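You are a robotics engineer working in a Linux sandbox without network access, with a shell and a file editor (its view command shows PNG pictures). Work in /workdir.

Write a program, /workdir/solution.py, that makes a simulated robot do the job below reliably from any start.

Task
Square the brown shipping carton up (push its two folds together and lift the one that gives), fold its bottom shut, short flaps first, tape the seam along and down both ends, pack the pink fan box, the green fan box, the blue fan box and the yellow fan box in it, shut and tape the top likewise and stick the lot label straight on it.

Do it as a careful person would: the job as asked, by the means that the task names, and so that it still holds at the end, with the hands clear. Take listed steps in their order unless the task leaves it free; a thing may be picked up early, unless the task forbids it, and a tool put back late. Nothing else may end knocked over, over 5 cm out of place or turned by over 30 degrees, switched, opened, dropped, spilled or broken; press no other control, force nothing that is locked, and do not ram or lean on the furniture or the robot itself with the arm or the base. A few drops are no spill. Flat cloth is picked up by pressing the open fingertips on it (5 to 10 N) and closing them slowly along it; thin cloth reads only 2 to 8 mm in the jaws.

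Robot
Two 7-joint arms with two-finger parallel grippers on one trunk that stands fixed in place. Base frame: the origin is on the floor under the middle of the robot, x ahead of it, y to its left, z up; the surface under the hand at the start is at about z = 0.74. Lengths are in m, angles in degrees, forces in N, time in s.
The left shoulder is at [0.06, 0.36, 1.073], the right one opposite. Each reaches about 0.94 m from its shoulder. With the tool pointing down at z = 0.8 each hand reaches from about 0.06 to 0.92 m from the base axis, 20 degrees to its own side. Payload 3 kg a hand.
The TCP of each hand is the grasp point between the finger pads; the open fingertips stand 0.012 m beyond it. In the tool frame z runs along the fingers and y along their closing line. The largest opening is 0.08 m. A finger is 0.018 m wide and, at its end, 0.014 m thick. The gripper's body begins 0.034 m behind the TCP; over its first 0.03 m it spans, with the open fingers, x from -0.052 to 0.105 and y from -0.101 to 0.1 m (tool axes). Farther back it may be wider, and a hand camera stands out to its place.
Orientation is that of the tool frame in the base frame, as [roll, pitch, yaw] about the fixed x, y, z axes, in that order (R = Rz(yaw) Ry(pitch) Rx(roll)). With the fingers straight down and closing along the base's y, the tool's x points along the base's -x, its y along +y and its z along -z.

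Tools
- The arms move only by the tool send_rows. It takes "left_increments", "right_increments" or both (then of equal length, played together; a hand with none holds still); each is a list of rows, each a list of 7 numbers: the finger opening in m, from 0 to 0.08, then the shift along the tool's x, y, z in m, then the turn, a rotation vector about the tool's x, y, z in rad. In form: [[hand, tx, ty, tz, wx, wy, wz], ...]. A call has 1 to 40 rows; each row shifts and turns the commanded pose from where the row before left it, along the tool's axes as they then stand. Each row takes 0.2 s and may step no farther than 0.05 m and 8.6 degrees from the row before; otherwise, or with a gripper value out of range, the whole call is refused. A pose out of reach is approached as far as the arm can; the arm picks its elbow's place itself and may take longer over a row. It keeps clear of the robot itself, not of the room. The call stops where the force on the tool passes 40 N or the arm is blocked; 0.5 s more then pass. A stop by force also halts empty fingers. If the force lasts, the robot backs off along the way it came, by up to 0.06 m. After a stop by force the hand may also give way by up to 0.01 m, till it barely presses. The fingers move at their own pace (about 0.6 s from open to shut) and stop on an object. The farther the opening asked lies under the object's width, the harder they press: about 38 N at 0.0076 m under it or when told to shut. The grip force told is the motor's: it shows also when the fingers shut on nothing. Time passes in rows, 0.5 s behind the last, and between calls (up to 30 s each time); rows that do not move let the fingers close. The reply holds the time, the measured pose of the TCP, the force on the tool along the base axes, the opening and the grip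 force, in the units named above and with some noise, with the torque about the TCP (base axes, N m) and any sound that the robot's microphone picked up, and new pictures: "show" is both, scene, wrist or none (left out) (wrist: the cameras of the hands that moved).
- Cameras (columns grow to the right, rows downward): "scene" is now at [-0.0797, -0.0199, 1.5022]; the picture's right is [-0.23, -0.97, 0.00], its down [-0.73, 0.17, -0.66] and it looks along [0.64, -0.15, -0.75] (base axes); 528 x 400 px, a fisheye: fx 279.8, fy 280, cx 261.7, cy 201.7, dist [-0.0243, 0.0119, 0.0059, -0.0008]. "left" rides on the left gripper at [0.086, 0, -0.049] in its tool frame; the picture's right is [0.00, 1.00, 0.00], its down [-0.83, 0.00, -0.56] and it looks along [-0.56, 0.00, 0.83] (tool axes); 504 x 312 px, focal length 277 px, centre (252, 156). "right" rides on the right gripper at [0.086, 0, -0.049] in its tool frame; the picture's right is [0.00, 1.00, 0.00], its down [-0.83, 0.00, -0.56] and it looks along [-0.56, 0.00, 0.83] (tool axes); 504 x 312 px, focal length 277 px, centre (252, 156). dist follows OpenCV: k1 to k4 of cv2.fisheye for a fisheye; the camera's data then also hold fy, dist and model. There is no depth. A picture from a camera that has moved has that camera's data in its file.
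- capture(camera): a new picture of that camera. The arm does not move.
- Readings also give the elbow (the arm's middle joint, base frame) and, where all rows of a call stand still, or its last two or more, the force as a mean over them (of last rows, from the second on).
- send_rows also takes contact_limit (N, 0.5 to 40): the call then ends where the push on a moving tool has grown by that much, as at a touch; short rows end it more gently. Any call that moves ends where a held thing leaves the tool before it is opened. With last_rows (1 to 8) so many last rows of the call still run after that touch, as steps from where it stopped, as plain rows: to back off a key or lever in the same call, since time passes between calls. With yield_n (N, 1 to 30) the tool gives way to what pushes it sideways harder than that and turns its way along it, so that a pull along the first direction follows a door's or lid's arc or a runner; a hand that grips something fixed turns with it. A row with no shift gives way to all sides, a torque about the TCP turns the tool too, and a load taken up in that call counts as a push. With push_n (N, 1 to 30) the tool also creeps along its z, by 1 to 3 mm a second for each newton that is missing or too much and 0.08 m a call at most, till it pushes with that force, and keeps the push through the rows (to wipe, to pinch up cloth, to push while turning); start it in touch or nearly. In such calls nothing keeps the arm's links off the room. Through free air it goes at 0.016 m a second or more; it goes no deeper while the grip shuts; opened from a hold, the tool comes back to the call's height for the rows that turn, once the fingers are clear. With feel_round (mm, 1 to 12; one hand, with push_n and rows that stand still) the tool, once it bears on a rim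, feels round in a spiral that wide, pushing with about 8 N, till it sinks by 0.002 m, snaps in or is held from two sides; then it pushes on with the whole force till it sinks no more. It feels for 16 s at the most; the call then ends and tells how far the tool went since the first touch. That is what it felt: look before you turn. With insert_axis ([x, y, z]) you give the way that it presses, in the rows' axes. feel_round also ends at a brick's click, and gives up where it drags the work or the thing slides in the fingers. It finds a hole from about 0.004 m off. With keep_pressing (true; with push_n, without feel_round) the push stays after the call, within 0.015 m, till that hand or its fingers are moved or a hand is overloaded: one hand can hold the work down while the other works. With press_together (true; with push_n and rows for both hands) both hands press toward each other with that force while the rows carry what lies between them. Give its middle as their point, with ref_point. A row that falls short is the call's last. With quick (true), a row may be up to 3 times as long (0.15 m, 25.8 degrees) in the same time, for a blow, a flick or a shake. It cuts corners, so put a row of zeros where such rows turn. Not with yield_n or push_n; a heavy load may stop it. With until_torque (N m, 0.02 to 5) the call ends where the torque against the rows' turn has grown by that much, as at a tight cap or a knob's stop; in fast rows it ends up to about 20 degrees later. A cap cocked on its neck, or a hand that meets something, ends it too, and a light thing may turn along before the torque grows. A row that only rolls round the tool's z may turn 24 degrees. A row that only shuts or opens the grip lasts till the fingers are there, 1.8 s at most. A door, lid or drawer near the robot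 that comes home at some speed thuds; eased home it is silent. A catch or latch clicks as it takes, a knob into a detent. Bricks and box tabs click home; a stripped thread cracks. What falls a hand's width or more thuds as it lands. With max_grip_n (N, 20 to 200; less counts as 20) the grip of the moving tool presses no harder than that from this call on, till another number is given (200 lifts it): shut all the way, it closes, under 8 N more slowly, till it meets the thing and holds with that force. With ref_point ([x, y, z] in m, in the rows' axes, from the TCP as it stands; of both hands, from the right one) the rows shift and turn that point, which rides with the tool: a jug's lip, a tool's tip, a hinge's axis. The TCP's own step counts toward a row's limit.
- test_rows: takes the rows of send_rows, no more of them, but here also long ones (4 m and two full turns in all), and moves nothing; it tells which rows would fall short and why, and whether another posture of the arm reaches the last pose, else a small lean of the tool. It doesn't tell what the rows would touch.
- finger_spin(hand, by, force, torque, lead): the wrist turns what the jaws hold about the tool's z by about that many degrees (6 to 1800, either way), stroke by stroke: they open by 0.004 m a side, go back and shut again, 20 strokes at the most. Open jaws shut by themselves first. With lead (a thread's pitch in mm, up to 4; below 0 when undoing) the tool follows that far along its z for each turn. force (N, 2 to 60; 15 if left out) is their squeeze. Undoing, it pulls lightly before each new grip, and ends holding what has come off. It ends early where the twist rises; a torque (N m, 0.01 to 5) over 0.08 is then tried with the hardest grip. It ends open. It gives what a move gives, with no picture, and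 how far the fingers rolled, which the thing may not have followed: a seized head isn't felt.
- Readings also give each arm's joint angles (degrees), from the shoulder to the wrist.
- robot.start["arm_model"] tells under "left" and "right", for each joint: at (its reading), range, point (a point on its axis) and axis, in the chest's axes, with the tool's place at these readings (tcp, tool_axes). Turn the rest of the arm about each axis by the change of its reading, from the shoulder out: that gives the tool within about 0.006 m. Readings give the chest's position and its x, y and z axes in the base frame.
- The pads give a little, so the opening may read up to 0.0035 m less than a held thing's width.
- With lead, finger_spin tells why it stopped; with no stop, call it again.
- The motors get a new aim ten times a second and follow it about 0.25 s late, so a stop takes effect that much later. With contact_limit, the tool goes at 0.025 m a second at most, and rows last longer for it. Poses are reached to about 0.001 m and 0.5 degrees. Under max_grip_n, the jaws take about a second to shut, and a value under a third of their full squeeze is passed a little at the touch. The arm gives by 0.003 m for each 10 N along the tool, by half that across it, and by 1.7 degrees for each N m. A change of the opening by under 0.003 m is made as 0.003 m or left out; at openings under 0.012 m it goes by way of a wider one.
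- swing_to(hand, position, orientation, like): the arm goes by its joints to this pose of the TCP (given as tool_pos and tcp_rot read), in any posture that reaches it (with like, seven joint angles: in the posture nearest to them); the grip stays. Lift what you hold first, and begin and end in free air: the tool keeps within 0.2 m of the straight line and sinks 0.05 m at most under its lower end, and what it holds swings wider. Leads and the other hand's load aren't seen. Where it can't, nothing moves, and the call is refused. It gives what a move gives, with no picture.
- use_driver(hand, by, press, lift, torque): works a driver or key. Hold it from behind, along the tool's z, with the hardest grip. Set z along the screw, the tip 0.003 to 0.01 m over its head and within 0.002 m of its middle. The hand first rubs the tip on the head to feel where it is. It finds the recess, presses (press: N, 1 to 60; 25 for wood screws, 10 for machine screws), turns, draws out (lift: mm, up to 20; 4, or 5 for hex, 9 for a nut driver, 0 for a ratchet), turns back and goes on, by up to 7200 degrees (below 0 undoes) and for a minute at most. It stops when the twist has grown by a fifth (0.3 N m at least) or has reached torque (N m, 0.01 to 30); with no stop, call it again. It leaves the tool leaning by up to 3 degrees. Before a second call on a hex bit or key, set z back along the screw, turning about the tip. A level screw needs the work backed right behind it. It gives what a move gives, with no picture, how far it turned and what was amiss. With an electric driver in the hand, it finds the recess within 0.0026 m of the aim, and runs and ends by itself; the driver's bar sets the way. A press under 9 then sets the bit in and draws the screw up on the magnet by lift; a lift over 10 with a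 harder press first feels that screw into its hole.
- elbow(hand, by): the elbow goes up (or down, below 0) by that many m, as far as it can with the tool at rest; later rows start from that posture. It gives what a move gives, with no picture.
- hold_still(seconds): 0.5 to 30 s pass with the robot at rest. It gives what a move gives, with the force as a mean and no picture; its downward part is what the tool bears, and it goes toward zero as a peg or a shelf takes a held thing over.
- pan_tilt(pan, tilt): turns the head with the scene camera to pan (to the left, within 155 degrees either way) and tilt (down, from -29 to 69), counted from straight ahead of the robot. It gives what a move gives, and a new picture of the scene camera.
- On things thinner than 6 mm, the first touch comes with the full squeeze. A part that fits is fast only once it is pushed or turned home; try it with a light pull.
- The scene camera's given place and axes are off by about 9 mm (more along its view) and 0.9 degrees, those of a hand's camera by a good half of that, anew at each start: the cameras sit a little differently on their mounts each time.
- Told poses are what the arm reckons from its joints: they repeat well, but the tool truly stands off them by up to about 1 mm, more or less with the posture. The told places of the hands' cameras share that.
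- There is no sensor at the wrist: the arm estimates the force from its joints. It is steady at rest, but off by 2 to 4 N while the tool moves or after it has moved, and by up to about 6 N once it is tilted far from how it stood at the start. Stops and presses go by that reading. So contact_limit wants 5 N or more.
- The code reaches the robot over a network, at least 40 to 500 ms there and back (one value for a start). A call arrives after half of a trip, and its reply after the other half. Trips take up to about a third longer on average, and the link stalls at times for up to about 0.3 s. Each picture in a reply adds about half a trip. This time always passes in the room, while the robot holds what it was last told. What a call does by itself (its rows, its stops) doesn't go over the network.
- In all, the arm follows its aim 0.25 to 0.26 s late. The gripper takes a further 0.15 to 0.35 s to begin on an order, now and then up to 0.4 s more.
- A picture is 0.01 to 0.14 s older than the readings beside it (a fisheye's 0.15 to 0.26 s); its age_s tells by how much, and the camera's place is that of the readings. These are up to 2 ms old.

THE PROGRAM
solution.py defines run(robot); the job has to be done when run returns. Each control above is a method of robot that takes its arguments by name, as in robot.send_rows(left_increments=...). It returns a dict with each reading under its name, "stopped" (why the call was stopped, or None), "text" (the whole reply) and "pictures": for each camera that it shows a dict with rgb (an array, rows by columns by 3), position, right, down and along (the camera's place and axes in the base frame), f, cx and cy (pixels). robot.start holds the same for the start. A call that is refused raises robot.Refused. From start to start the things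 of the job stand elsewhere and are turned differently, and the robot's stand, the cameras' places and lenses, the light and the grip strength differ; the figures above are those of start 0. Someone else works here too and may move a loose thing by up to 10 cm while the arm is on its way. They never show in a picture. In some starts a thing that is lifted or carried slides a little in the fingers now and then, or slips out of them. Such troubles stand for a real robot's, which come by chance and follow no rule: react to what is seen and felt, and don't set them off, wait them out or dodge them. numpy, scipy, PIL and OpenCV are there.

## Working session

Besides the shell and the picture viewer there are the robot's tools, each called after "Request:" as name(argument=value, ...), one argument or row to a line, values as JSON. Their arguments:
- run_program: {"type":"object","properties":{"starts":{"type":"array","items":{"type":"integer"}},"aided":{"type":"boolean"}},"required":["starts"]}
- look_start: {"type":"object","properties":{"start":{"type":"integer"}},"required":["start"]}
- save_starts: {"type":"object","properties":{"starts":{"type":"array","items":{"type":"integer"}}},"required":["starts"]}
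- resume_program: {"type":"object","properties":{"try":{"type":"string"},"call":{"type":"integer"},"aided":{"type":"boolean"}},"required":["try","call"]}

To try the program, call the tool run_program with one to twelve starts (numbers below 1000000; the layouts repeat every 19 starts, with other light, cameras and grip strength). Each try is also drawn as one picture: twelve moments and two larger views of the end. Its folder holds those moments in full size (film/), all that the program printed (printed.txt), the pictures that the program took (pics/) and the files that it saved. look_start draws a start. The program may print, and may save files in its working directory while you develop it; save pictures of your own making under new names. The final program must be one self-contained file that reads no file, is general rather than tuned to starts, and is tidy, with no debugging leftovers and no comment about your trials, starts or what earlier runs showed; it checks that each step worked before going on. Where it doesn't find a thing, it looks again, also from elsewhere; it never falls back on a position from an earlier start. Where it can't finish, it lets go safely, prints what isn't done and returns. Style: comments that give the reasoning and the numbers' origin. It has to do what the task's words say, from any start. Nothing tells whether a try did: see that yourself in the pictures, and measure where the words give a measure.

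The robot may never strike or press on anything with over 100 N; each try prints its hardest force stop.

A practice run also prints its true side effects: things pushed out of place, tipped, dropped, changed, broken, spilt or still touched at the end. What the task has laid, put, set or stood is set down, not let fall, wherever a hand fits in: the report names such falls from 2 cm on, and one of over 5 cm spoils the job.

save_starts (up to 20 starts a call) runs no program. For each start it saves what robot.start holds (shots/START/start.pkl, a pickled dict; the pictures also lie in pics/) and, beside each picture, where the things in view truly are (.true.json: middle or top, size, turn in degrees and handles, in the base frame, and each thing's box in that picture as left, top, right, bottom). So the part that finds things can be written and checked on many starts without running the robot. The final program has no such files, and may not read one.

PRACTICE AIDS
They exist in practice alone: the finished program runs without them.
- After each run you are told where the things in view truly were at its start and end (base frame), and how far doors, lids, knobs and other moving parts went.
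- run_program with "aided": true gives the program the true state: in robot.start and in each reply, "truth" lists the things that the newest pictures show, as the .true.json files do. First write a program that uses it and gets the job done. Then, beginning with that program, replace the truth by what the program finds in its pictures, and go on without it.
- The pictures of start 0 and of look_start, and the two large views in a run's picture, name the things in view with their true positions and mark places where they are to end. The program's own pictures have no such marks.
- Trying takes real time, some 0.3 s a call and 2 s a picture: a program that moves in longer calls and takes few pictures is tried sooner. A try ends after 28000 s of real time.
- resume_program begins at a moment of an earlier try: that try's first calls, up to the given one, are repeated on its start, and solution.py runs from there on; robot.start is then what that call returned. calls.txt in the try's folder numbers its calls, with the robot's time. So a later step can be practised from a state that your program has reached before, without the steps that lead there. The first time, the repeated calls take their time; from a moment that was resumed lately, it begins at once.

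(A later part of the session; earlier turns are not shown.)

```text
truly, at the start (base frame, m): brown shipping carton middle [0.512, -0.11, 0.742], turned -93.0 degrees; pink fan box middle [0.436, 0.089, 0.759], turned 3.0 degrees; brown shipping carton inside top [0.468, -0.108, 0.828], turned -93.0 degrees; green fan box middle [0.597, 0.103, 0.759], turned -99.0 degrees; blue fan box middle [0.509, 0.209, 0.759], turned 102.0 degrees; yellow fan box middle [0.648, 0.31, 0.759], turned 150.0 degrees; lot label middle [0.684, 0.078, 0.815], turned -84.0 degrees; brown shipping carton back top flap middle [0.598, -0.284, 0.752], turned to 0.0 degrees (shut 90.0, open 0.0); brown shipping carton front top flap middle [0.606, -0.115, 0.742], turned to 0.0 degrees (shut 90.0, open 0.0); brown shipping carton back wall middle [0.504, -0.28, 0.752], turned to 178.0 degrees (shut 90.0, open 0.0); brown shipping carton left top flap middle [0.604, -0.079, 0.749], turned to 0.0 degrees (shut 90.0, open 0.0); leaflet middle [0.892, -0.296, 0.873], turned -87.0 degrees; brown shipping carton left wall middle [0.514, -0.075, 0.749], turned to 2.0 degrees (shut 90.0, open 0.0); brown shipping carton back bottom flap middle [0.41, -0.275, 0.752], turned to 0.0 degrees (shut 90.0, open 0.0); label feeder middle [0.71, 0.081, 0.777], turned -84.0 degrees; brown shipping carton front bottom flap middle [0.418, -0.106, 0.742], turned to 0.0 degrees (shut 90.0, open 0.0)
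truly, at the end (base frame, m): brown shipping carton middle [0.4, -0.186, 0.876], turned -99.0 degrees; pink fan box middle [0.39, 0.172, 0.759], turned 90.0 degrees; brown shipping carton inside top [0.486, -0.2, 0.921], turned -99.0 degrees; green fan box middle [0.586, 0.168, 0.759], turned -99.0 degrees; blue fan box middle [0.509, 0.209, 0.759], turned 102.0 degrees; yellow fan box middle [0.648, 0.31, 0.759], turned 150.0 degrees; lot label middle [0.684, 0.078, 0.815], turned -84.0 degrees; brown shipping carton right wall middle [0.466, -0.321, 0.876], turned to 89.2 degrees (shut 90.0, open 0.0); brown shipping carton right bottom flap middle [0.473, -0.279, 0.923], turned to 90.6 degrees (shut 90.0, open 0.0); brown shipping carton front bottom flap middle [0.432, -0.191, 0.956], turned to 48.0 degrees (shut 90.0, open 0.0)
truly, parts that move: brown shipping carton back top flap turns from 90 (shut) to 0 (open) degrees: 0 at the start, 0 to 2.7 on the way, 2.4 at the end; brown shipping carton front top flap turns from 90 (shut) to 0 (open) degrees: 0 at the start, 0 to 1.2 on the way, 0.2 at the end; brown shipping carton back wall turns from 90 (shut) to 0 (open) degrees: 178 at the start, 46.2 to 178 on the way, 90.8 at the end; brown shipping carton left top flap turns from 90 (shut) to 0 (open) degrees: 0 at the start, 0 to 0 on the way, -0 at the end; brown shipping carton left wall turns from 90 (shut) to 0 (open) degrees: 2 at the start, 2 to 133.8 on the way, 89.2 at the end; brown shipping carton back bottom flap turns from 90 (shut) to 0 (open) degrees: 0 at the start, 0 to 80.8 on the way, 47.1 at the end; brown shipping carton front bottom flap turns from 90 (shut) to 0 (open) degrees: 0 at the start, 0 to 80.8 on the way, 48 at the end; brown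 shipping carton left bottom flap turns from 90 (shut) to 0 (open) degrees: 0 at the start, 0 to 150.8 on the way, 91.4 at the end
Trying again because a move ended early (stopped in row 1 (left hand): the held thing left the tool; the commanded pose is now the measured one).
Trying again because the tape gun was not found.
Trying again because the tape gun was not found.
Trying again because the tape gun was not found.
TROUBLE at drop 4 the tape gun was not found

start 137: the program ran to its end; ended at 1615 s after 841 calls; force stops 0; side effects: none; picture: runs/137_start137/film.png
truly, at the start (base frame, m): pink fan box middle [0.51, 0.115, 0.759], turned 0.0 degrees; brown shipping carton inside top [0.5, -0.085, 0.828], turned -90.0 degrees; green fan box middle [0.643, 0.307, 0.759], turned 76.0 degrees; blue fan box middle [0.512, 0.334, 0.759], turned 163.0 degrees; yellow fan box middle [0.744, 0.33, 0.759], turned -110.0 degrees; lot label middle [0.695, 0.13, 0.815], turned -90.0 degrees; brown shipping carton left bottom flap middle [0.455, -0.05, 0.749], turned to 0.0 degrees (shut 90.0, open 0.0); brown shipping carton front bottom flap middle [0.451, -0.085, 0.742], turned to 0.0 degrees (shut 90.0, open 0.0); brown shipping carton left wall middle [0.545, -0.05, 0.749], turned to 2.0 degrees (shut 90.0, open 0.0); brown shipping carton back bottom flap middle [0.451, -0.255, 0.752], turned to 0.0 degrees (shut 90.0, open 0.0); brown shipping carton left top flap middle [0.635, -0.05, 0.749], turned to 0.0 degrees (shut 90.0, open 0.0); brown shipping carton back wall middle [0.545, -0.255, 0.752], turned to 178.0 degrees (shut 90.0, open 0.0); brown shipping carton front top flap middle [0.639, -0.085, 0.742], turned to 0.0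 degrees (shut 90.0, open 0.0); label feeder middle [0.721, 0.13, 0.777], turned -90.0 degrees; brown shipping carton back top flap middle [0.639, -0.255, 0.752], turned to 0.0 degrees (shut 90.0, open 0.0)
truly, at the end (base frame, m): brown shipping carton middle [0.416, -0.174, 0.876], turned -95.0 degrees; pink fan box middle [0.481, 0.229, 0.759], turned 0.0 degrees; brown shipping carton inside top [0.502, -0.182, 0.921], turned -95.0 degrees; green fan box middle [0.643, 0.307, 0.759], turned 76.0 degrees; blue fan box middle [0.512, 0.334, 0.759], turned 163.0 degrees; yellow fan box middle [0.744, 0.33, 0.759], turned -110.0 degrees; lot label middle [0.695, 0.13, 0.815], turned -90.0 degrees; brown shipping carton right wall middle [0.492, -0.304, 0.876], turned to 89.6 degrees (shut 90.0, open 0.0); brown shipping carton right bottom flap middle [0.496, -0.261, 0.922], turned to 91.5 degrees (shut 90.0, open 0.0)
truly, parts that move: brown shipping carton left bottom flap turns from 90 (shut) to 0 (open) degrees: 0 at the start, 0 to 150.2 on the way, 91 at the end; brown shipping carton front bottom flap turns from 90 (shut) to 0 (open) degrees: 0 at the start, 0 to 87.2 on the way, 48.7 at the end; brown shipping carton left wall turns from 90 (shut) to 0 (open) degrees: 2 at the start, 2 to 133.8 on the way, 89.6 at the end; brown shipping carton back bottom flap turns from 90 (shut) to 0 (open) degrees: 0 at the start, 0 to 80.7 on the way, 37.3 at the end; brown shipping carton left top flap turns from 90 (shut) to 0 (open) degrees: 0 at the start, 0 to 0 on the way, 0 at the end; brown shipping carton back wall turns from 90 (shut) to 0 (open) degrees: 178 at the start, 46.2 to 178 on the way, 90.4 at the end; brown shipping carton front top flap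 turns from 90 (shut) to 0 (open) degrees: 0 at the start, -1 to 1.2 on the way, -1 at the end; brown shipping carton back top flap turns from 90 (shut) to 0 (open) degrees: 0 at the start, 0 to 2.5 on the way, 1.9 at the end
Trying again because the tape gun was not found.
Trying again because the tape gun was not found.
Trying again because the tape gun was not found.
TROUBLE at drop 2 the tape gun was not found

start 138: the program ran to its end; ended at 1942 s after 961 calls; force stops 0; side effects: none; picture: runs/137_start138/film.png
truly, at the start (base frame, m): brown shipping carton middle [0.683, -0.137, 0.742], turned -107.0 degrees; pink fan box middle [0.56, 0.051, 0.759], turned -16.0 degrees; brown shipping carton inside top [0.64, -0.124, 0.828], turned -107.0 degrees; green fan box middle [0.669, 0.16, 0.759], turned 3.0 degrees; blue fan box middle [0.653, 0.298, 0.759], turned -6.0 degrees; yellow fan box middle [0.814, 0.331, 0.759], turned -134.0 degrees; lot label middle [0.814, 0.098, 0.815], turned -79.0 degrees; brown shipping carton front bottom flap middle [0.593, -0.109, 0.742], turned to 0.0 degrees (shut 90.0, open 0.0); brown shipping carton back wall middle [0.632, -0.3, 0.752], turned to 178.0 degrees (shut 90.0, open 0.0); brown shipping carton back bottom flap middle [0.543, -0.272, 0.752], turned to 0.0 degrees (shut 90.0, open 0.0); brown shipping carton left wall middle [0.693, -0.104, 0.749], turned to 2.0 degrees (shut 90.0, open 0.0); brown shipping carton left bottom flap middle [0.608, -0.077, 0.749], turned to 0.0 degrees (shut 90.0, open 0.0); brown shipping carton front top flap middle [0.773, -0.165, 0.742], turned to 0.0 degrees (shut 90.0, open 0.0); brown shipping carton back top flap middle [0.722,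 -0.327, 0.752], turned to 0.0 degrees (shut 90.0, open 0.0); brown shipping carton left top flap middle [0.779, -0.131, 0.749], turned to 0.0 degrees (shut 90.0, open 0.0); label feeder middle [0.839, 0.103, 0.777], turned -79.0 degrees
truly, at the end (base frame, m): brown shipping carton middle [0.512, -0.156, 0.876], turned -98.0 degrees; pink fan box middle [0.509, 0.079, 0.759], turned -90.0 degrees; green fan box middle [0.663, 0.186, 0.759], turned 10.0 degrees; blue fan box middle [0.653, 0.298, 0.759], turned -6.0 degrees; yellow fan box middle [0.814, 0.331, 0.759], turned -134.0 degrees; lot label middle [0.814, 0.098, 0.815], turned -79.0 degrees
truly, parts that move: brown shipping carton front bottom flap turns from 90 (shut) to 0 (open) degrees: 0 at the start, 0 to 78.9 on the way, 45.6 at the end; brown shipping carton back wall turns from 90 (shut) to 0 (open) degrees: 178 at the start, 46.6 to 178 on the way, 92.3 at the end; brown shipping carton back bottom flap turns from 90 (shut) to 0 (open) degrees: 0 at the start, 0 to 81.1 on the way, 47.2 at the end; brown shipping carton left wall turns from 90 (shut) to 0 (open) degrees: 2 at the start, 2 to 133.4 on the way, 87.7 at the end; brown shipping carton left bottom flap turns from 90 (shut) to 0 (open) degrees: 0 at the start, 0 to 152.3 on the way, 92.4 at the end; brown shipping carton front top flap turns from 90 (shut) to 0 (open) degrees: 0 at the start, -0.5 to 1.4 on the way, 0.3 at the end; brown shipping carton back top flap turns from 90 (shut) to 0 (open) degrees: 0 at the start, 0 to 3.6 on the way, 1.1 at the end; brown shipping carton left top flap turns from 90 (shut) to 0 (open) degrees: 0 at the start, 0 to 1.4 on the way, 1.4 at the end
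Trying again because there is no room for the fingers at the tape gun.
Trying again because there is no room for the fingers at the tape gun.
Trying again because there is no room for the fingers at the tape gun.
TROUBLE at drop 4 there is no room for the fingers at the tape gun

start 140: the program ran to its end; ended at 3235 s after 1611 calls; force stops 2, the hardest at 40 N; side effects: none; picture: runs/137_start140/film.png
truly, at the start (base frame, m): pink fan box middle [0.53, -0.119, 0.759], turned 0.0 degrees; brown shipping carton inside top [0.517, -0.312, 0.828], turned -83.0 degrees; green fan box middle [0.544, 0.019, 0.759], turned -157.0 degrees; blue fan box middle [0.561, 0.169, 0.759], turned -159.0 degrees; yellow fan box middle [0.765, 0.082, 0.759], turned -47.0 degrees; lot label middle [0.745, -0.101, 0.815], turned -64.0 degrees; brown shipping carton left wall middle [0.558, -0.272, 0.749], turned to 2.0 degrees (shut 90.0, open 0.0); brown shipping carton left bottom flap middle [0.468, -0.282, 0.749], turned to 0.0 degrees (shut 90.0, open 0.0); brown shipping carton front bottom flap middle [0.469, -0.318, 0.742], turned to 0.0 degrees (shut 90.0, open 0.0); brown shipping carton left top flap middle [0.647, -0.261, 0.749], turned to 0.0 degrees (shut 90.0, open 0.0); brown shipping carton front top flap middle [0.655, -0.296, 0.742], turned to 0.0 degrees (shut 90.0, open 0.0); brown shipping carton back wall middle [0.582, -0.476, 0.752], turned to 178.0 degrees (shut 90.0, open 0.0); brown shipping carton back bottom flap middle [0.488, -0.486, 0.752], turned to 0.0 degrees (shut 90.0, open 0.0); brown shipping carton back top flap middle [0.675, -0.465, 0.752], turned to 0.0 degrees (shut 90.0, open 0.0); label feeder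 middle [0.768, -0.089, 0.777], turned -64.0 degrees
truly, at the end (base frame, m): brown shipping carton middle [0.515, 0.03, 0.876], turned -99.0 degrees; pink fan box middle [0.752, 0.23, 0.759], turned 0.0 degrees; brown shipping carton inside top [0.601, 0.016, 0.921], turned -99.0 degrees; green fan box middle [0.42, 0.022, 0.759], turned -90.0 degrees; blue fan box middle [0.557, 0.177, 0.759], turned -166.0 degrees; yellow fan box middle [0.765, 0.083, 0.759], turned -47.0 degrees; lot label middle [0.745, -0.101, 0.815], turned -64.0 degrees; brown shipping carton right bottom flap middle [0.589, -0.064, 0.924], turned to 89.1 degrees (shut 90.0, open 0.0); brown shipping carton left bottom flap middle [0.611, 0.092, 0.922], turned to 91.5 degrees (shut 90.0, open 0.0); brown shipping carton back bottom flap middle [0.655, 0.003, 0.957], turned to 46.4 degrees (shut 90.0, open 0.0); brown shipping carton front bottom flap middle [0.545, 0.025, 0.957], turned to 45.5 degrees (shut 90.0, open 0.0); brown shipping carton right wall middle [0.582, -0.106, 0.876], turned to 88.2 degrees (shut 90.0, open 0.0); brown shipping carton left wall middle [0.619, 0.134, 0.876], turned to 88.2 degrees (shut 90.0, open 0.0); brown shipping carton back wall middle [0.686, -0.002, 0.876], turned to 91.8 degrees (shut 90.0, open 0.0); brown shipping carton right top flap middle [0.582, -0.106, 0.787], turned to 0.9 degrees (shut 90.0, open 0.0); brown shipping carton left top flap middle [0.619, 0.133, 0.787], turned to 1.6 degrees (shut 90.0, open 0.0)
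truly, parts that move: brown shipping carton left wall turns from 90 (shut) to 0 (open) degrees: 2 at the start, 2 to 135 on the way, 88.2 at the end; brown shipping carton left bottom flap turns from 90 (shut) to 0 (open) degrees: 0 at the start, 0 to 151 on the way, 91.5 at the end; brown shipping carton front bottom flap turns from 90 (shut) to 0 (open) degrees: 0 at the start, 0 to 80.1 on the way, 45.5 at the end; brown shipping carton left top flap turns from 90 (shut) to 0 (open) degrees: 0 at the start, 0 to 1.6 on the way, 1.6 at the end; brown shipping carton front top flap turns from 90 (shut) to 0 (open) degrees: 0 at the start, 0 to 1.2 on the way, 0.6 at the end; brown shipping carton back wall turns from 90 (shut) to 0 (open) degrees: 178 at the start, 45 to 178 on the way, 91.8 at the end; brown shipping carton back bottom flap turns from 90 (shut) to 0 (open) degrees: 0 at the start, 0 to 79.8 on the way, 46.4 at the end; brown shipping carton back top flap turns from 90 (shut) to 0 (open) degrees: 0 at the start, 0 to 2.4 on the way, 0.9 at the end
Trying again because a move ended early (stopped in row 17 (right hand): the force on the tool passed its limit at 40 N (the readings are from after the stop); the commanded pose is now the measured one).
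Trying again because a move ended early (stopped in row 23 (right hand): the force on the tool passed its limit at 40 N (the readings are from after the stop); the commanded pose is now the measured one).
all drops done

start 143: the program ran to its end; ended at 743 s after 409 calls; force stops 0; side effects: pk gun on the floor; picture: runs/137_start143/film.png
truly, at the start (base frame, m): pink fan box middle [0.534, -0.033, 0.759], turned 8.0 degrees; brown shipping carton inside top [0.56, -0.258, 0.828], turned -100.0 degrees; green fan box middle [0.661, 0.0, 0.759], turned -80.0 degrees; blue fan box middle [0.557, 0.18, 0.759], turned 121.0 degrees; yellow fan box middle [0.754, 0.171, 0.759], turned -128.0 degrees; lot label middle [0.773, -0.068, 0.815], turned -108.0 degrees; brown shipping carton left bottom flap middle [0.521, -0.216, 0.749], turned to 0.0 degrees (shut 90.0, open 0.0); brown shipping carton front bottom flap middle [0.511, -0.25, 0.742], turned to 0.0 degrees (shut 90.0, open 0.0); brown shipping carton left wall middle [0.609, -0.231, 0.749], turned to 2.0 degrees (shut 90.0, open 0.0); brown shipping carton back bottom flap middle [0.483, -0.417, 0.752], turned to 0.0 degrees (shut 90.0, open 0.0); brown shipping carton back wall middle [0.575, -0.433, 0.752], turned to 178.0 degrees (shut 90.0, open 0.0); brown shipping carton left top flap middle [0.698, -0.245, 0.749], turned to 0.0 degrees (shut 90.0, open 0.0); brown shipping carton front top flap middle [0.696, -0.281, 0.742], turned to 0.0 degrees (shut 90.0, open 0.0); brown shipping carton back top flap middle [0.668, -0.448, 0.752], turned to 0.0 degrees (shut 90.0, open 0.0); label feeder middle [0.798, -0.076, 0.777], turned -108.0 degrees
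truly, at the end (base frame, m): brown shipping carton middle [0.5, -0.168, 0.876], turned -99.0 degrees; pink fan box middle [0.658, 0.23, 0.759], turned 0.0 degrees; brown shipping carton inside top [0.586, -0.181, 0.921], turned -99.0 degrees; green fan box middle [0.481, 0.078, 0.759], turned -90.0 degrees; blue fan box middle [0.557, 0.18, 0.759], turned 121.0 degrees; yellow fan box middle [0.754, 0.171, 0.759], turned -128.0 degrees; lot label middle [0.773, -0.068, 0.815], turned -108.0 degrees; brown shipping carton right wall middle [0.568, -0.302, 0.876], turned to 89.6 degrees (shut 90.0, open 0.0)
truly, parts that move: brown shipping carton left bottom flap turns from 90 (shut) to 0 (open) degrees: 0 at the start, 0 to 148.4 on the way, 89.8 at the end; brown shipping carton front bottom flap turns from 90 (shut) to 0 (open) degrees: 0 at the start, 0 to 77.6 on the way, 46.9 at the end; brown shipping carton left wall turns from 90 (shut) to 0 (open) degrees: 2 at the start, 2 to 134.3 on the way, 89.6 at the end; brown shipping carton back bottom flap turns from 90 (shut) to 0 (open) degrees: 0 at the start, 0 to 80.6 on the way, 47 at the end; brown shipping carton back wall turns from 90 (shut) to 0 (open) degrees: 178 at the start, 45.7 to 178 on the way, 90.4 at the end; brown shipping carton left top flap turns from 90 (shut) to 0 (open) degrees: 0 at the start, 0 to 0 on the way, -0 at the end; brown shipping carton front top flap turns from 90 (shut) to 0 (open) degrees: 0 at the start, -0.7 to 0.7 on the way, 0.7 at the end; brown shipping carton back top flap turns from 90 (shut) to 0 (open) degrees: 0 at the start, -0.3 to 2.8 on the way, 2.2 at the end
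Trying again because the tape gun was not found.
Trying again because the tape gun was not found.
Trying again because the tape gun was not found.
TROUBLE at drop 0 the tape gun was not found

start 144: the program ran to its end; ended at 2025 s after 1076 calls; force stops 0; side effects: none; picture: runs/137_start144/film.png
truly, at the start (base frame, m): brown shipping carton middle [0.556, -0.142, 0.742], turned -72.0 degrees; pink fan box middle [0.527, 0.043, 0.759], turned 14.0 degrees; brown shipping carton inside top [0.513, -0.155, 0.829], turned -72.0 degrees; green fan box middle [0.532, 0.174, 0.759], turned -177.0 degrees; blue fan box middle [0.536, 0.272, 0.759], turned -157.0 degrees; yellow fan box middle [0.693, 0.316, 0.759], turned -75.0 degrees; lot label middle [0.727, 0.063, 0.815], turned -76.0 degrees; brown shipping carton back top flap middle [0.696, -0.276, 0.752], turned to 0.0 degrees (shut 90.0, open 0.0); brown shipping carton back wall middle [0.607, -0.304, 0.752], turned to 178.0 degrees (shut 90.0, open 0.0); brown shipping carton front top flap middle [0.645, -0.114, 0.742], turned to 0.0 degrees (shut 90.0, open 0.0); brown shipping carton left top flap middle [0.631, -0.081, 0.749], turned to 0.0 degrees (shut 90.0, open 0.0); brown shipping carton left wall middle [0.545, -0.108, 0.749], turned to 2.0 degrees (shut 90.0, open 0.0); brown shipping carton back bottom flap middle [0.517, -0.332, 0.752], turned to 0.0 degrees (shut 90.0, open 0.0); brown shipping carton front bottom flap middle [0.466, -0.17, 0.742], turned to 0.0 degrees (shut 90.0, open 0.0); brown shipping carton left bottom flap middle [0.459, -0.136, 0.749], turned to 0.0 degrees (shut 90.0, open 0.0); leaflet middle [0.928, -0.293, 0.873], turned -91.0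 degrees
truly, at the end (base frame, m): brown shipping carton middle [0.425, -0.201, 0.876], turned -106.0 degrees; pink fan box middle [0.81, 0.257, 0.759], turned 90.0 degrees; brown shipping carton inside top [0.508, -0.225, 0.921], turned -106.0 degrees; green fan box middle [0.479, 0.379, 0.759], turned 180.0 degrees; blue fan box middle [0.536, 0.272, 0.759], turned -157.0 degrees; yellow fan box middle [0.693, 0.316, 0.759], turned -75.0 degrees; lot label middle [0.727, 0.063, 0.815], turned -76.0 degrees; brown shipping carton right wall middle [0.473, -0.345, 0.876], turned to 87.7 degrees (shut 90.0, open 0.0); brown shipping carton right bottom flap middle [0.487, -0.304, 0.922], turned to 91.2 degrees (shut 90.0, open 0.0); brown shipping carton front bottom flap middle [0.455, -0.21, 0.957], turned to 46.7 degrees (shut 90.0, open 0.0); brown shipping carton back bottom flap middle [0.564, -0.248, 0.961], turned to 37.6 degrees (shut 90.0, open 0.0)
truly, parts that move: brown shipping carton back top flap turns from 90 (shut) to 0 (open) degrees: 0 at the start, 0 to 2.6 on the way, 0.9 at the end; brown shipping carton back wall turns from 90 (shut) to 0 (open) degrees: 178 at the start, 46.2 to 178 on the way, 92.3 at the end; brown shipping carton front top flap turns from 90 (shut) to 0 (open) degrees: 0 at the start, -0.5 to 1.4 on the way, 1.4 at the end; brown shipping carton left top flap turns from 90 (shut) to 0 (open) degrees: 0 at the start, -0.1 to 0 on the way, -0.1 at the end; brown shipping carton left wall turns from 90 (shut) to 0 (open) degrees: 2 at the start, 2 to 133.8 on the way, 87.7 at the end; brown shipping carton back bottom flap turns from 90 (shut) to 0 (open) degrees: 0 at the start, 0 to 81 on the way, 37.6 at the end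; brown shipping carton front bottom flap turns from 90 (shut) to 0 (open) degrees: 0 at the start, 0 to 80 on the way, 46.7 at the end; brown shipping carton left bottom flap turns from 90 (shut) to 0 (open) degrees: 0 at the start, 0 to 151.7 on the way, 92.4 at the end
Trying again because there is no room for the fingers at the tape gun.
Trying again because there is no room for the fingers at the tape gun.
Trying again because there is no room for the fingers at the tape gun.
TROUBLE at drop 4 there is no room for the fingers at the tape gun

start 148: the program ran to its end; ended at 777 s after 439 calls; force stops 0; side effects: pk gun on the floor; picture: runs/137_start148/film.png
truly, at the start (base frame, m): brown shipping carton middle [0.591, -0.253, 0.742], turned -81.0 degrees; pink fan box middle [0.693, -0.043, 0.759], turned -171.0 degrees; brown shipping carton inside top [0.547, -0.259, 0.828], turned -81.0 degrees; green fan box middle [0.694, 0.048, 0.759], turned 1.0 degrees; blue fan box middle [0.597, 0.21, 0.759], turned 145.0 degrees; yellow fan box middle [0.845, 0.184, 0.759], turned 107.0 degrees; lot label middle [0.833, -0.04, 0.815], turned -94.0 degrees; brown shipping carton left bottom flap middle [0.497, -0.232, 0.749], turned to 0.0 degrees (shut 90.0, open 0.0); brown shipping carton front bottom flap middle [0.499, -0.267, 0.742], turned to 0.0 degrees (shut 90.0, open 0.0); brown shipping carton left wall middle [0.586, -0.218, 0.749], turned to 2.0 degrees (shut 90.0, open 0.0); brown shipping carton back bottom flap middle [0.525, -0.435, 0.752], turned to 0.0 degrees (shut 90.0, open 0.0); brown shipping carton back wall middle [0.617, -0.42, 0.752], turned to 178.0 degrees (shut 90.0, open 0.0); brown shipping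 carton left top flap middle [0.675, -0.204, 0.749], turned to 0.0 degrees (shut 90.0, open 0.0); brown shipping carton front top flap middle [0.684, -0.238, 0.742], turned to 0.0 degrees (shut 90.0, open 0.0); brown shipping carton back top flap middle [0.71, -0.406, 0.752], turned to 0.0 degrees (shut 90.0, open 0.0); label feeder middle [0.859, -0.042, 0.777], turned -94.0 degrees
truly, at the end (base frame, m): brown shipping carton middle [0.517, -0.145, 0.876], turned -95.0 degrees; pink fan box middle [0.69, 0.29, 0.759], turned 0.0 degrees; brown shipping carton inside top [0.603, -0.153, 0.921], turned -95.0 degrees; green fan box middle [0.511, 0.077, 0.759], turned 90.0 degrees; blue fan box middle [0.597, 0.21, 0.759], turned 145.0 degrees; yellow fan box middle [0.845, 0.184, 0.759], turned 107.0 degrees; lot label middle [0.833, -0.04, 0.815], turned -94.0 degrees
truly, parts that move: brown shipping carton left bottom flap turns from 90 (shut) to 0 (open) degrees: 0 at the start, 0 to 154.1 on the way, 93.9 at the end; brown shipping carton front bottom flap turns from 90 (shut) to 0 (open) degrees: 0 at the start, 0 to 78.6 on the way, 45.6 at the end; brown shipping carton left wall turns from 90 (shut) to 0 (open) degrees: 2 at the start, 2 to 134.1 on the way, 88.6 at the end; brown shipping carton back bottom flap turns from 90 (shut) to 0 (open) degrees: 0 at the start, 0 to 79.2 on the way, 46.1 at the end; brown shipping carton back wall turns from 90 (shut) to 0 (open) degrees: 178 at the start, 45.9 to 178 on the way, 91.4 at the end; brown shipping carton left top flap turns from 90 (shut) to 0 (open) degrees: 0 at the start, 0 to 0 on the way, 0 at the end; brown shipping carton front top flap turns from 90 (shut) to 0 (open) degrees: 0 at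 the start, 0 to 0.8 on the way, 0.6 at the end; brown shipping carton back top flap turns from 90 (shut) to 0 (open) degrees: 0 at the start, -0.2 to 1.5 on the way, 1.5 at the end
Trying again because the tape gun was not found.
Trying again because the tape gun was not found.
Trying again because the tape gun was not found.
TROUBLE at drop 0 the tape gun was not found

start 149: the program ran to its end; ended at 3204 s after 1576 calls; force stops 1, the hardest at 40 N; side effects: pk gun on the floor; picture: runs/137_start149/film.png
truly, at the start (base frame, m): pink fan box middle [0.431, 0.01, 0.759], turned -11.0 degrees; brown shipping carton inside top [0.451, -0.217, 0.828], turned -4.0 degrees; green fan box middle [0.467, 0.1, 0.759], turned 6.0 degrees; blue fan box middle [0.566, 0.188, 0.759], turned -166.0 degrees; yellow fan box middle [0.808, 0.133, 0.759], turned -78.0 degrees; lot label middle [0.616, 0.032, 0.815], turned -78.0 degrees; brown shipping carton back bottom flap middle [0.617, -0.278, 0.752], turned to 0.0 degrees (shut 90.0, open 0.0); brown shipping carton back wall middle [0.624, -0.184, 0.752], turned to 178.0 degrees (shut 90.0, open 0.0); brown shipping carton front bottom flap middle [0.448, -0.266, 0.742], turned to 0.0 degrees (shut 90.0, open 0.0); brown shipping carton left bottom flap middle [0.413, -0.26, 0.749], turned to 0.0 degrees (shut 90.0, open 0.0); label feeder middle [0.642, 0.037, 0.777], turned -78.0 degrees; leaflet middle [0.839, -0.327, 0.873], turned -98.0 degrees; brown shipping carton back top flap middle [0.63, -0.091, 0.752], turned to 0.0 degrees (shut 90.0, open 0.0); brown shipping carton left wall middle [0.419, -0.17, 0.749], turned to 2.0 degrees (shut 90.0, open 0.0); red tape gun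 middle [0.5, -0.541, 0.769], turned 9.0 degrees; brown shipping carton front top flap middle [0.461, -0.079, 0.742], turned to 0.0 degrees (shut 90.0, open 0.0)
truly, at the end (base frame, m): brown shipping carton middle [0.336, -0.08, 0.876], turned -96.0 degrees; pink fan box middle [0.661, 0.32, 0.759], turned 0.0 degrees; brown shipping carton inside top [0.422, -0.09, 0.921], turned -96.0 degrees; green fan box middle [0.482, 0.289, 0.759], turned 0.0 degrees; blue fan box middle [0.566, 0.188, 0.759], turned -166.0 degrees; yellow fan box middle [0.808, 0.133, 0.759], turned -78.0 degrees; lot label middle [0.617, 0.032, 0.815], turned -78.0 degrees
truly, parts that move: brown shipping carton back bottom flap turns from 90 (shut) to 0 (open) degrees: 0 at the start, 0 to 81.2 on the way, 46.3 at the end; brown shipping carton back wall turns from 90 (shut) to 0 (open) degrees: 178 at the start, 46.1 to 178 on the way, 92.3 at the end; brown shipping carton front bottom flap turns from 90 (shut) to 0 (open) degrees: 0 at the start, 0 to 80.2 on the way, 46.4 at the end; brown shipping carton left bottom flap turns from 90 (shut) to 0 (open) degrees: 0 at the start, 0 to 153.1 on the way, 92.3 at the end; brown shipping carton back top flap turns from 90 (shut) to 0 (open) degrees: 0 at the start, -0.5 to 1.5 on the way, 0.8 at the end; brown shipping carton left wall turns from 90 (shut) to 0 (open) degrees: 2 at the start, 2 to 133.9 on the way, 87.7 at the end; brown shipping carton front top flap turns from 90 (shut) to 0 (open) degrees: 0 at the start, 0 to 1.5 on the way, 0.7 at the end; brown shipping carton left top flap turns from 90 (shut) to 0 (open) degrees: 0 at the start, 0 to 0.4 on the way, 0.4 at the end
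Trying again because there is no room for the fingers at the tape gun.
Trying again because a move ended early (stopped in row 24 (right hand): the force on the tool passed its limit at 40 N (the readings are from after the stop); the commanded pose is now the measured one).
Trying again because the tape gun was not found.
Trying again because the tape gun was not found.
Trying again because the tape gun was not found.
TROUBLE at drop 5 the tape gun was not found

start 150: the program ran to its end; ended at 709 s after 397 calls; force stops 0; side effects: none; picture: runs/137_start150/film.png
truly, at the start (base frame, m): brown shipping carton middle [0.63, -0.227, 0.742], turned -88.0 degrees; pink fan box middle [0.515, -0.002, 0.759], turned 30.0 degrees; brown shipping carton inside top [0.585, -0.229, 0.828], turned -88.0 degrees; green fan box middle [0.585, 0.135, 0.759], turned -2.0 degrees; blue fan box middle [0.63, 0.252, 0.759], turned 162.0 degrees; yellow fan box middle [0.833, 0.141, 0.759], turned -14.0 degrees; lot label middle [0.761, -0.011, 0.815], turned -116.0 degrees; brown shipping carton front bottom flap middle [0.536, -0.231, 0.742], turned to 0.0 degrees (shut 90.0, open 0.0); brown shipping carton left bottom flap middle [0.538, -0.196, 0.749], turned to 0.0 degrees (shut 90.0, open 0.0); brown shipping carton back bottom flap middle [0.543, -0.401, 0.752], turned to 0.0 degrees (shut 90.0, open 0.0); brown shipping carton left wall middle [0.628, -0.192, 0.749], turned to 2.0 degrees (shut 90.0, open 0.0); brown shipping carton back wall middle [0.636, -0.397, 0.752], turned to 178.0 degrees (shut 90.0, open 0.0); brown shipping carton left top flap middle [0.718, -0.188, 0.749], turned to 0.0 degrees (shut 90.0, open 0.0);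 brown shipping carton front top flap middle [0.723, -0.223, 0.742], turned to 0.0 degrees (shut 90.0, open 0.0); brown shipping carton back top flap middle [0.73, -0.393, 0.752], turned to 0.0 degrees (shut 90.0, open 0.0); label feeder middle [0.785, -0.022, 0.777], turned -116.0 degrees
truly, at the end (base frame, m): brown shipping carton middle [0.455, -0.172, 0.876], turned -97.0 degrees; pink fan box middle [0.482, 0.289, 0.759], turned 90.0 degrees; green fan box middle [0.585, 0.135, 0.759], turned -2.0 degrees; blue fan box middle [0.63, 0.252, 0.759], turned 162.0 degrees; yellow fan box middle [0.833, 0.141, 0.759], turned -14.0 degrees; lot label middle [0.761, -0.011, 0.815], turned -116.0 degrees; red tape gun middle [0.418, -0.424, 0.769], turned -74.0 degrees; brown shipping carton right wall middle [0.526, -0.305, 0.876], turned to 88.3 degrees (shut 90.0, open 0.0); brown shipping carton right bottom flap middle [0.533, -0.263, 0.922], turned to 92.0 degrees (shut 90.0, open 0.0)
truly, parts that move: brown shipping carton front bottom flap turns from 90 (shut) to 0 (open) degrees: 0 at the start, 0 to 79.6 on the way, 46.3 at the end; brown shipping carton left bottom flap turns from 90 (shut) to 0 (open) degrees: 0 at the start, 0 to 147.2 on the way, 89.4 at the end; brown shipping carton back bottom flap turns from 90 (shut) to 0 (open) degrees: 0 at the start, 0 to 81.3 on the way, 46.4 at the end; brown shipping carton left wall turns from 90 (shut) to 0 (open) degrees: 2 at the start, 2 to 133.7 on the way, 88.3 at the end; brown shipping carton back wall turns from 90 (shut) to 0 (open) degrees: 178 at the start, 46.3 to 178 on the way, 91.7 at the end; brown shipping carton left top flap turns from 90 (shut) to 0 (open) degrees: 0 at the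 start, 0 to 0 on the way, 0 at the end; brown shipping carton front top flap turns from 90 (shut) to 0 (open) degrees: 0 at the start, 0 to 1 on the way, 0.8 at the end; brown shipping carton back top flap turns from 90 (shut) to 0 (open) degrees: 0 at the start, 0 to 2.1 on the way, 1 at the end
Trying again because there is no room for the fingers at the tape gun.
Trying again because there is no room for the fingers at the tape gun.
Trying again because there is no room for the fingers at the tape gun.
TROUBLE at drop 0 there is no room for the fingers at the tape gun
```

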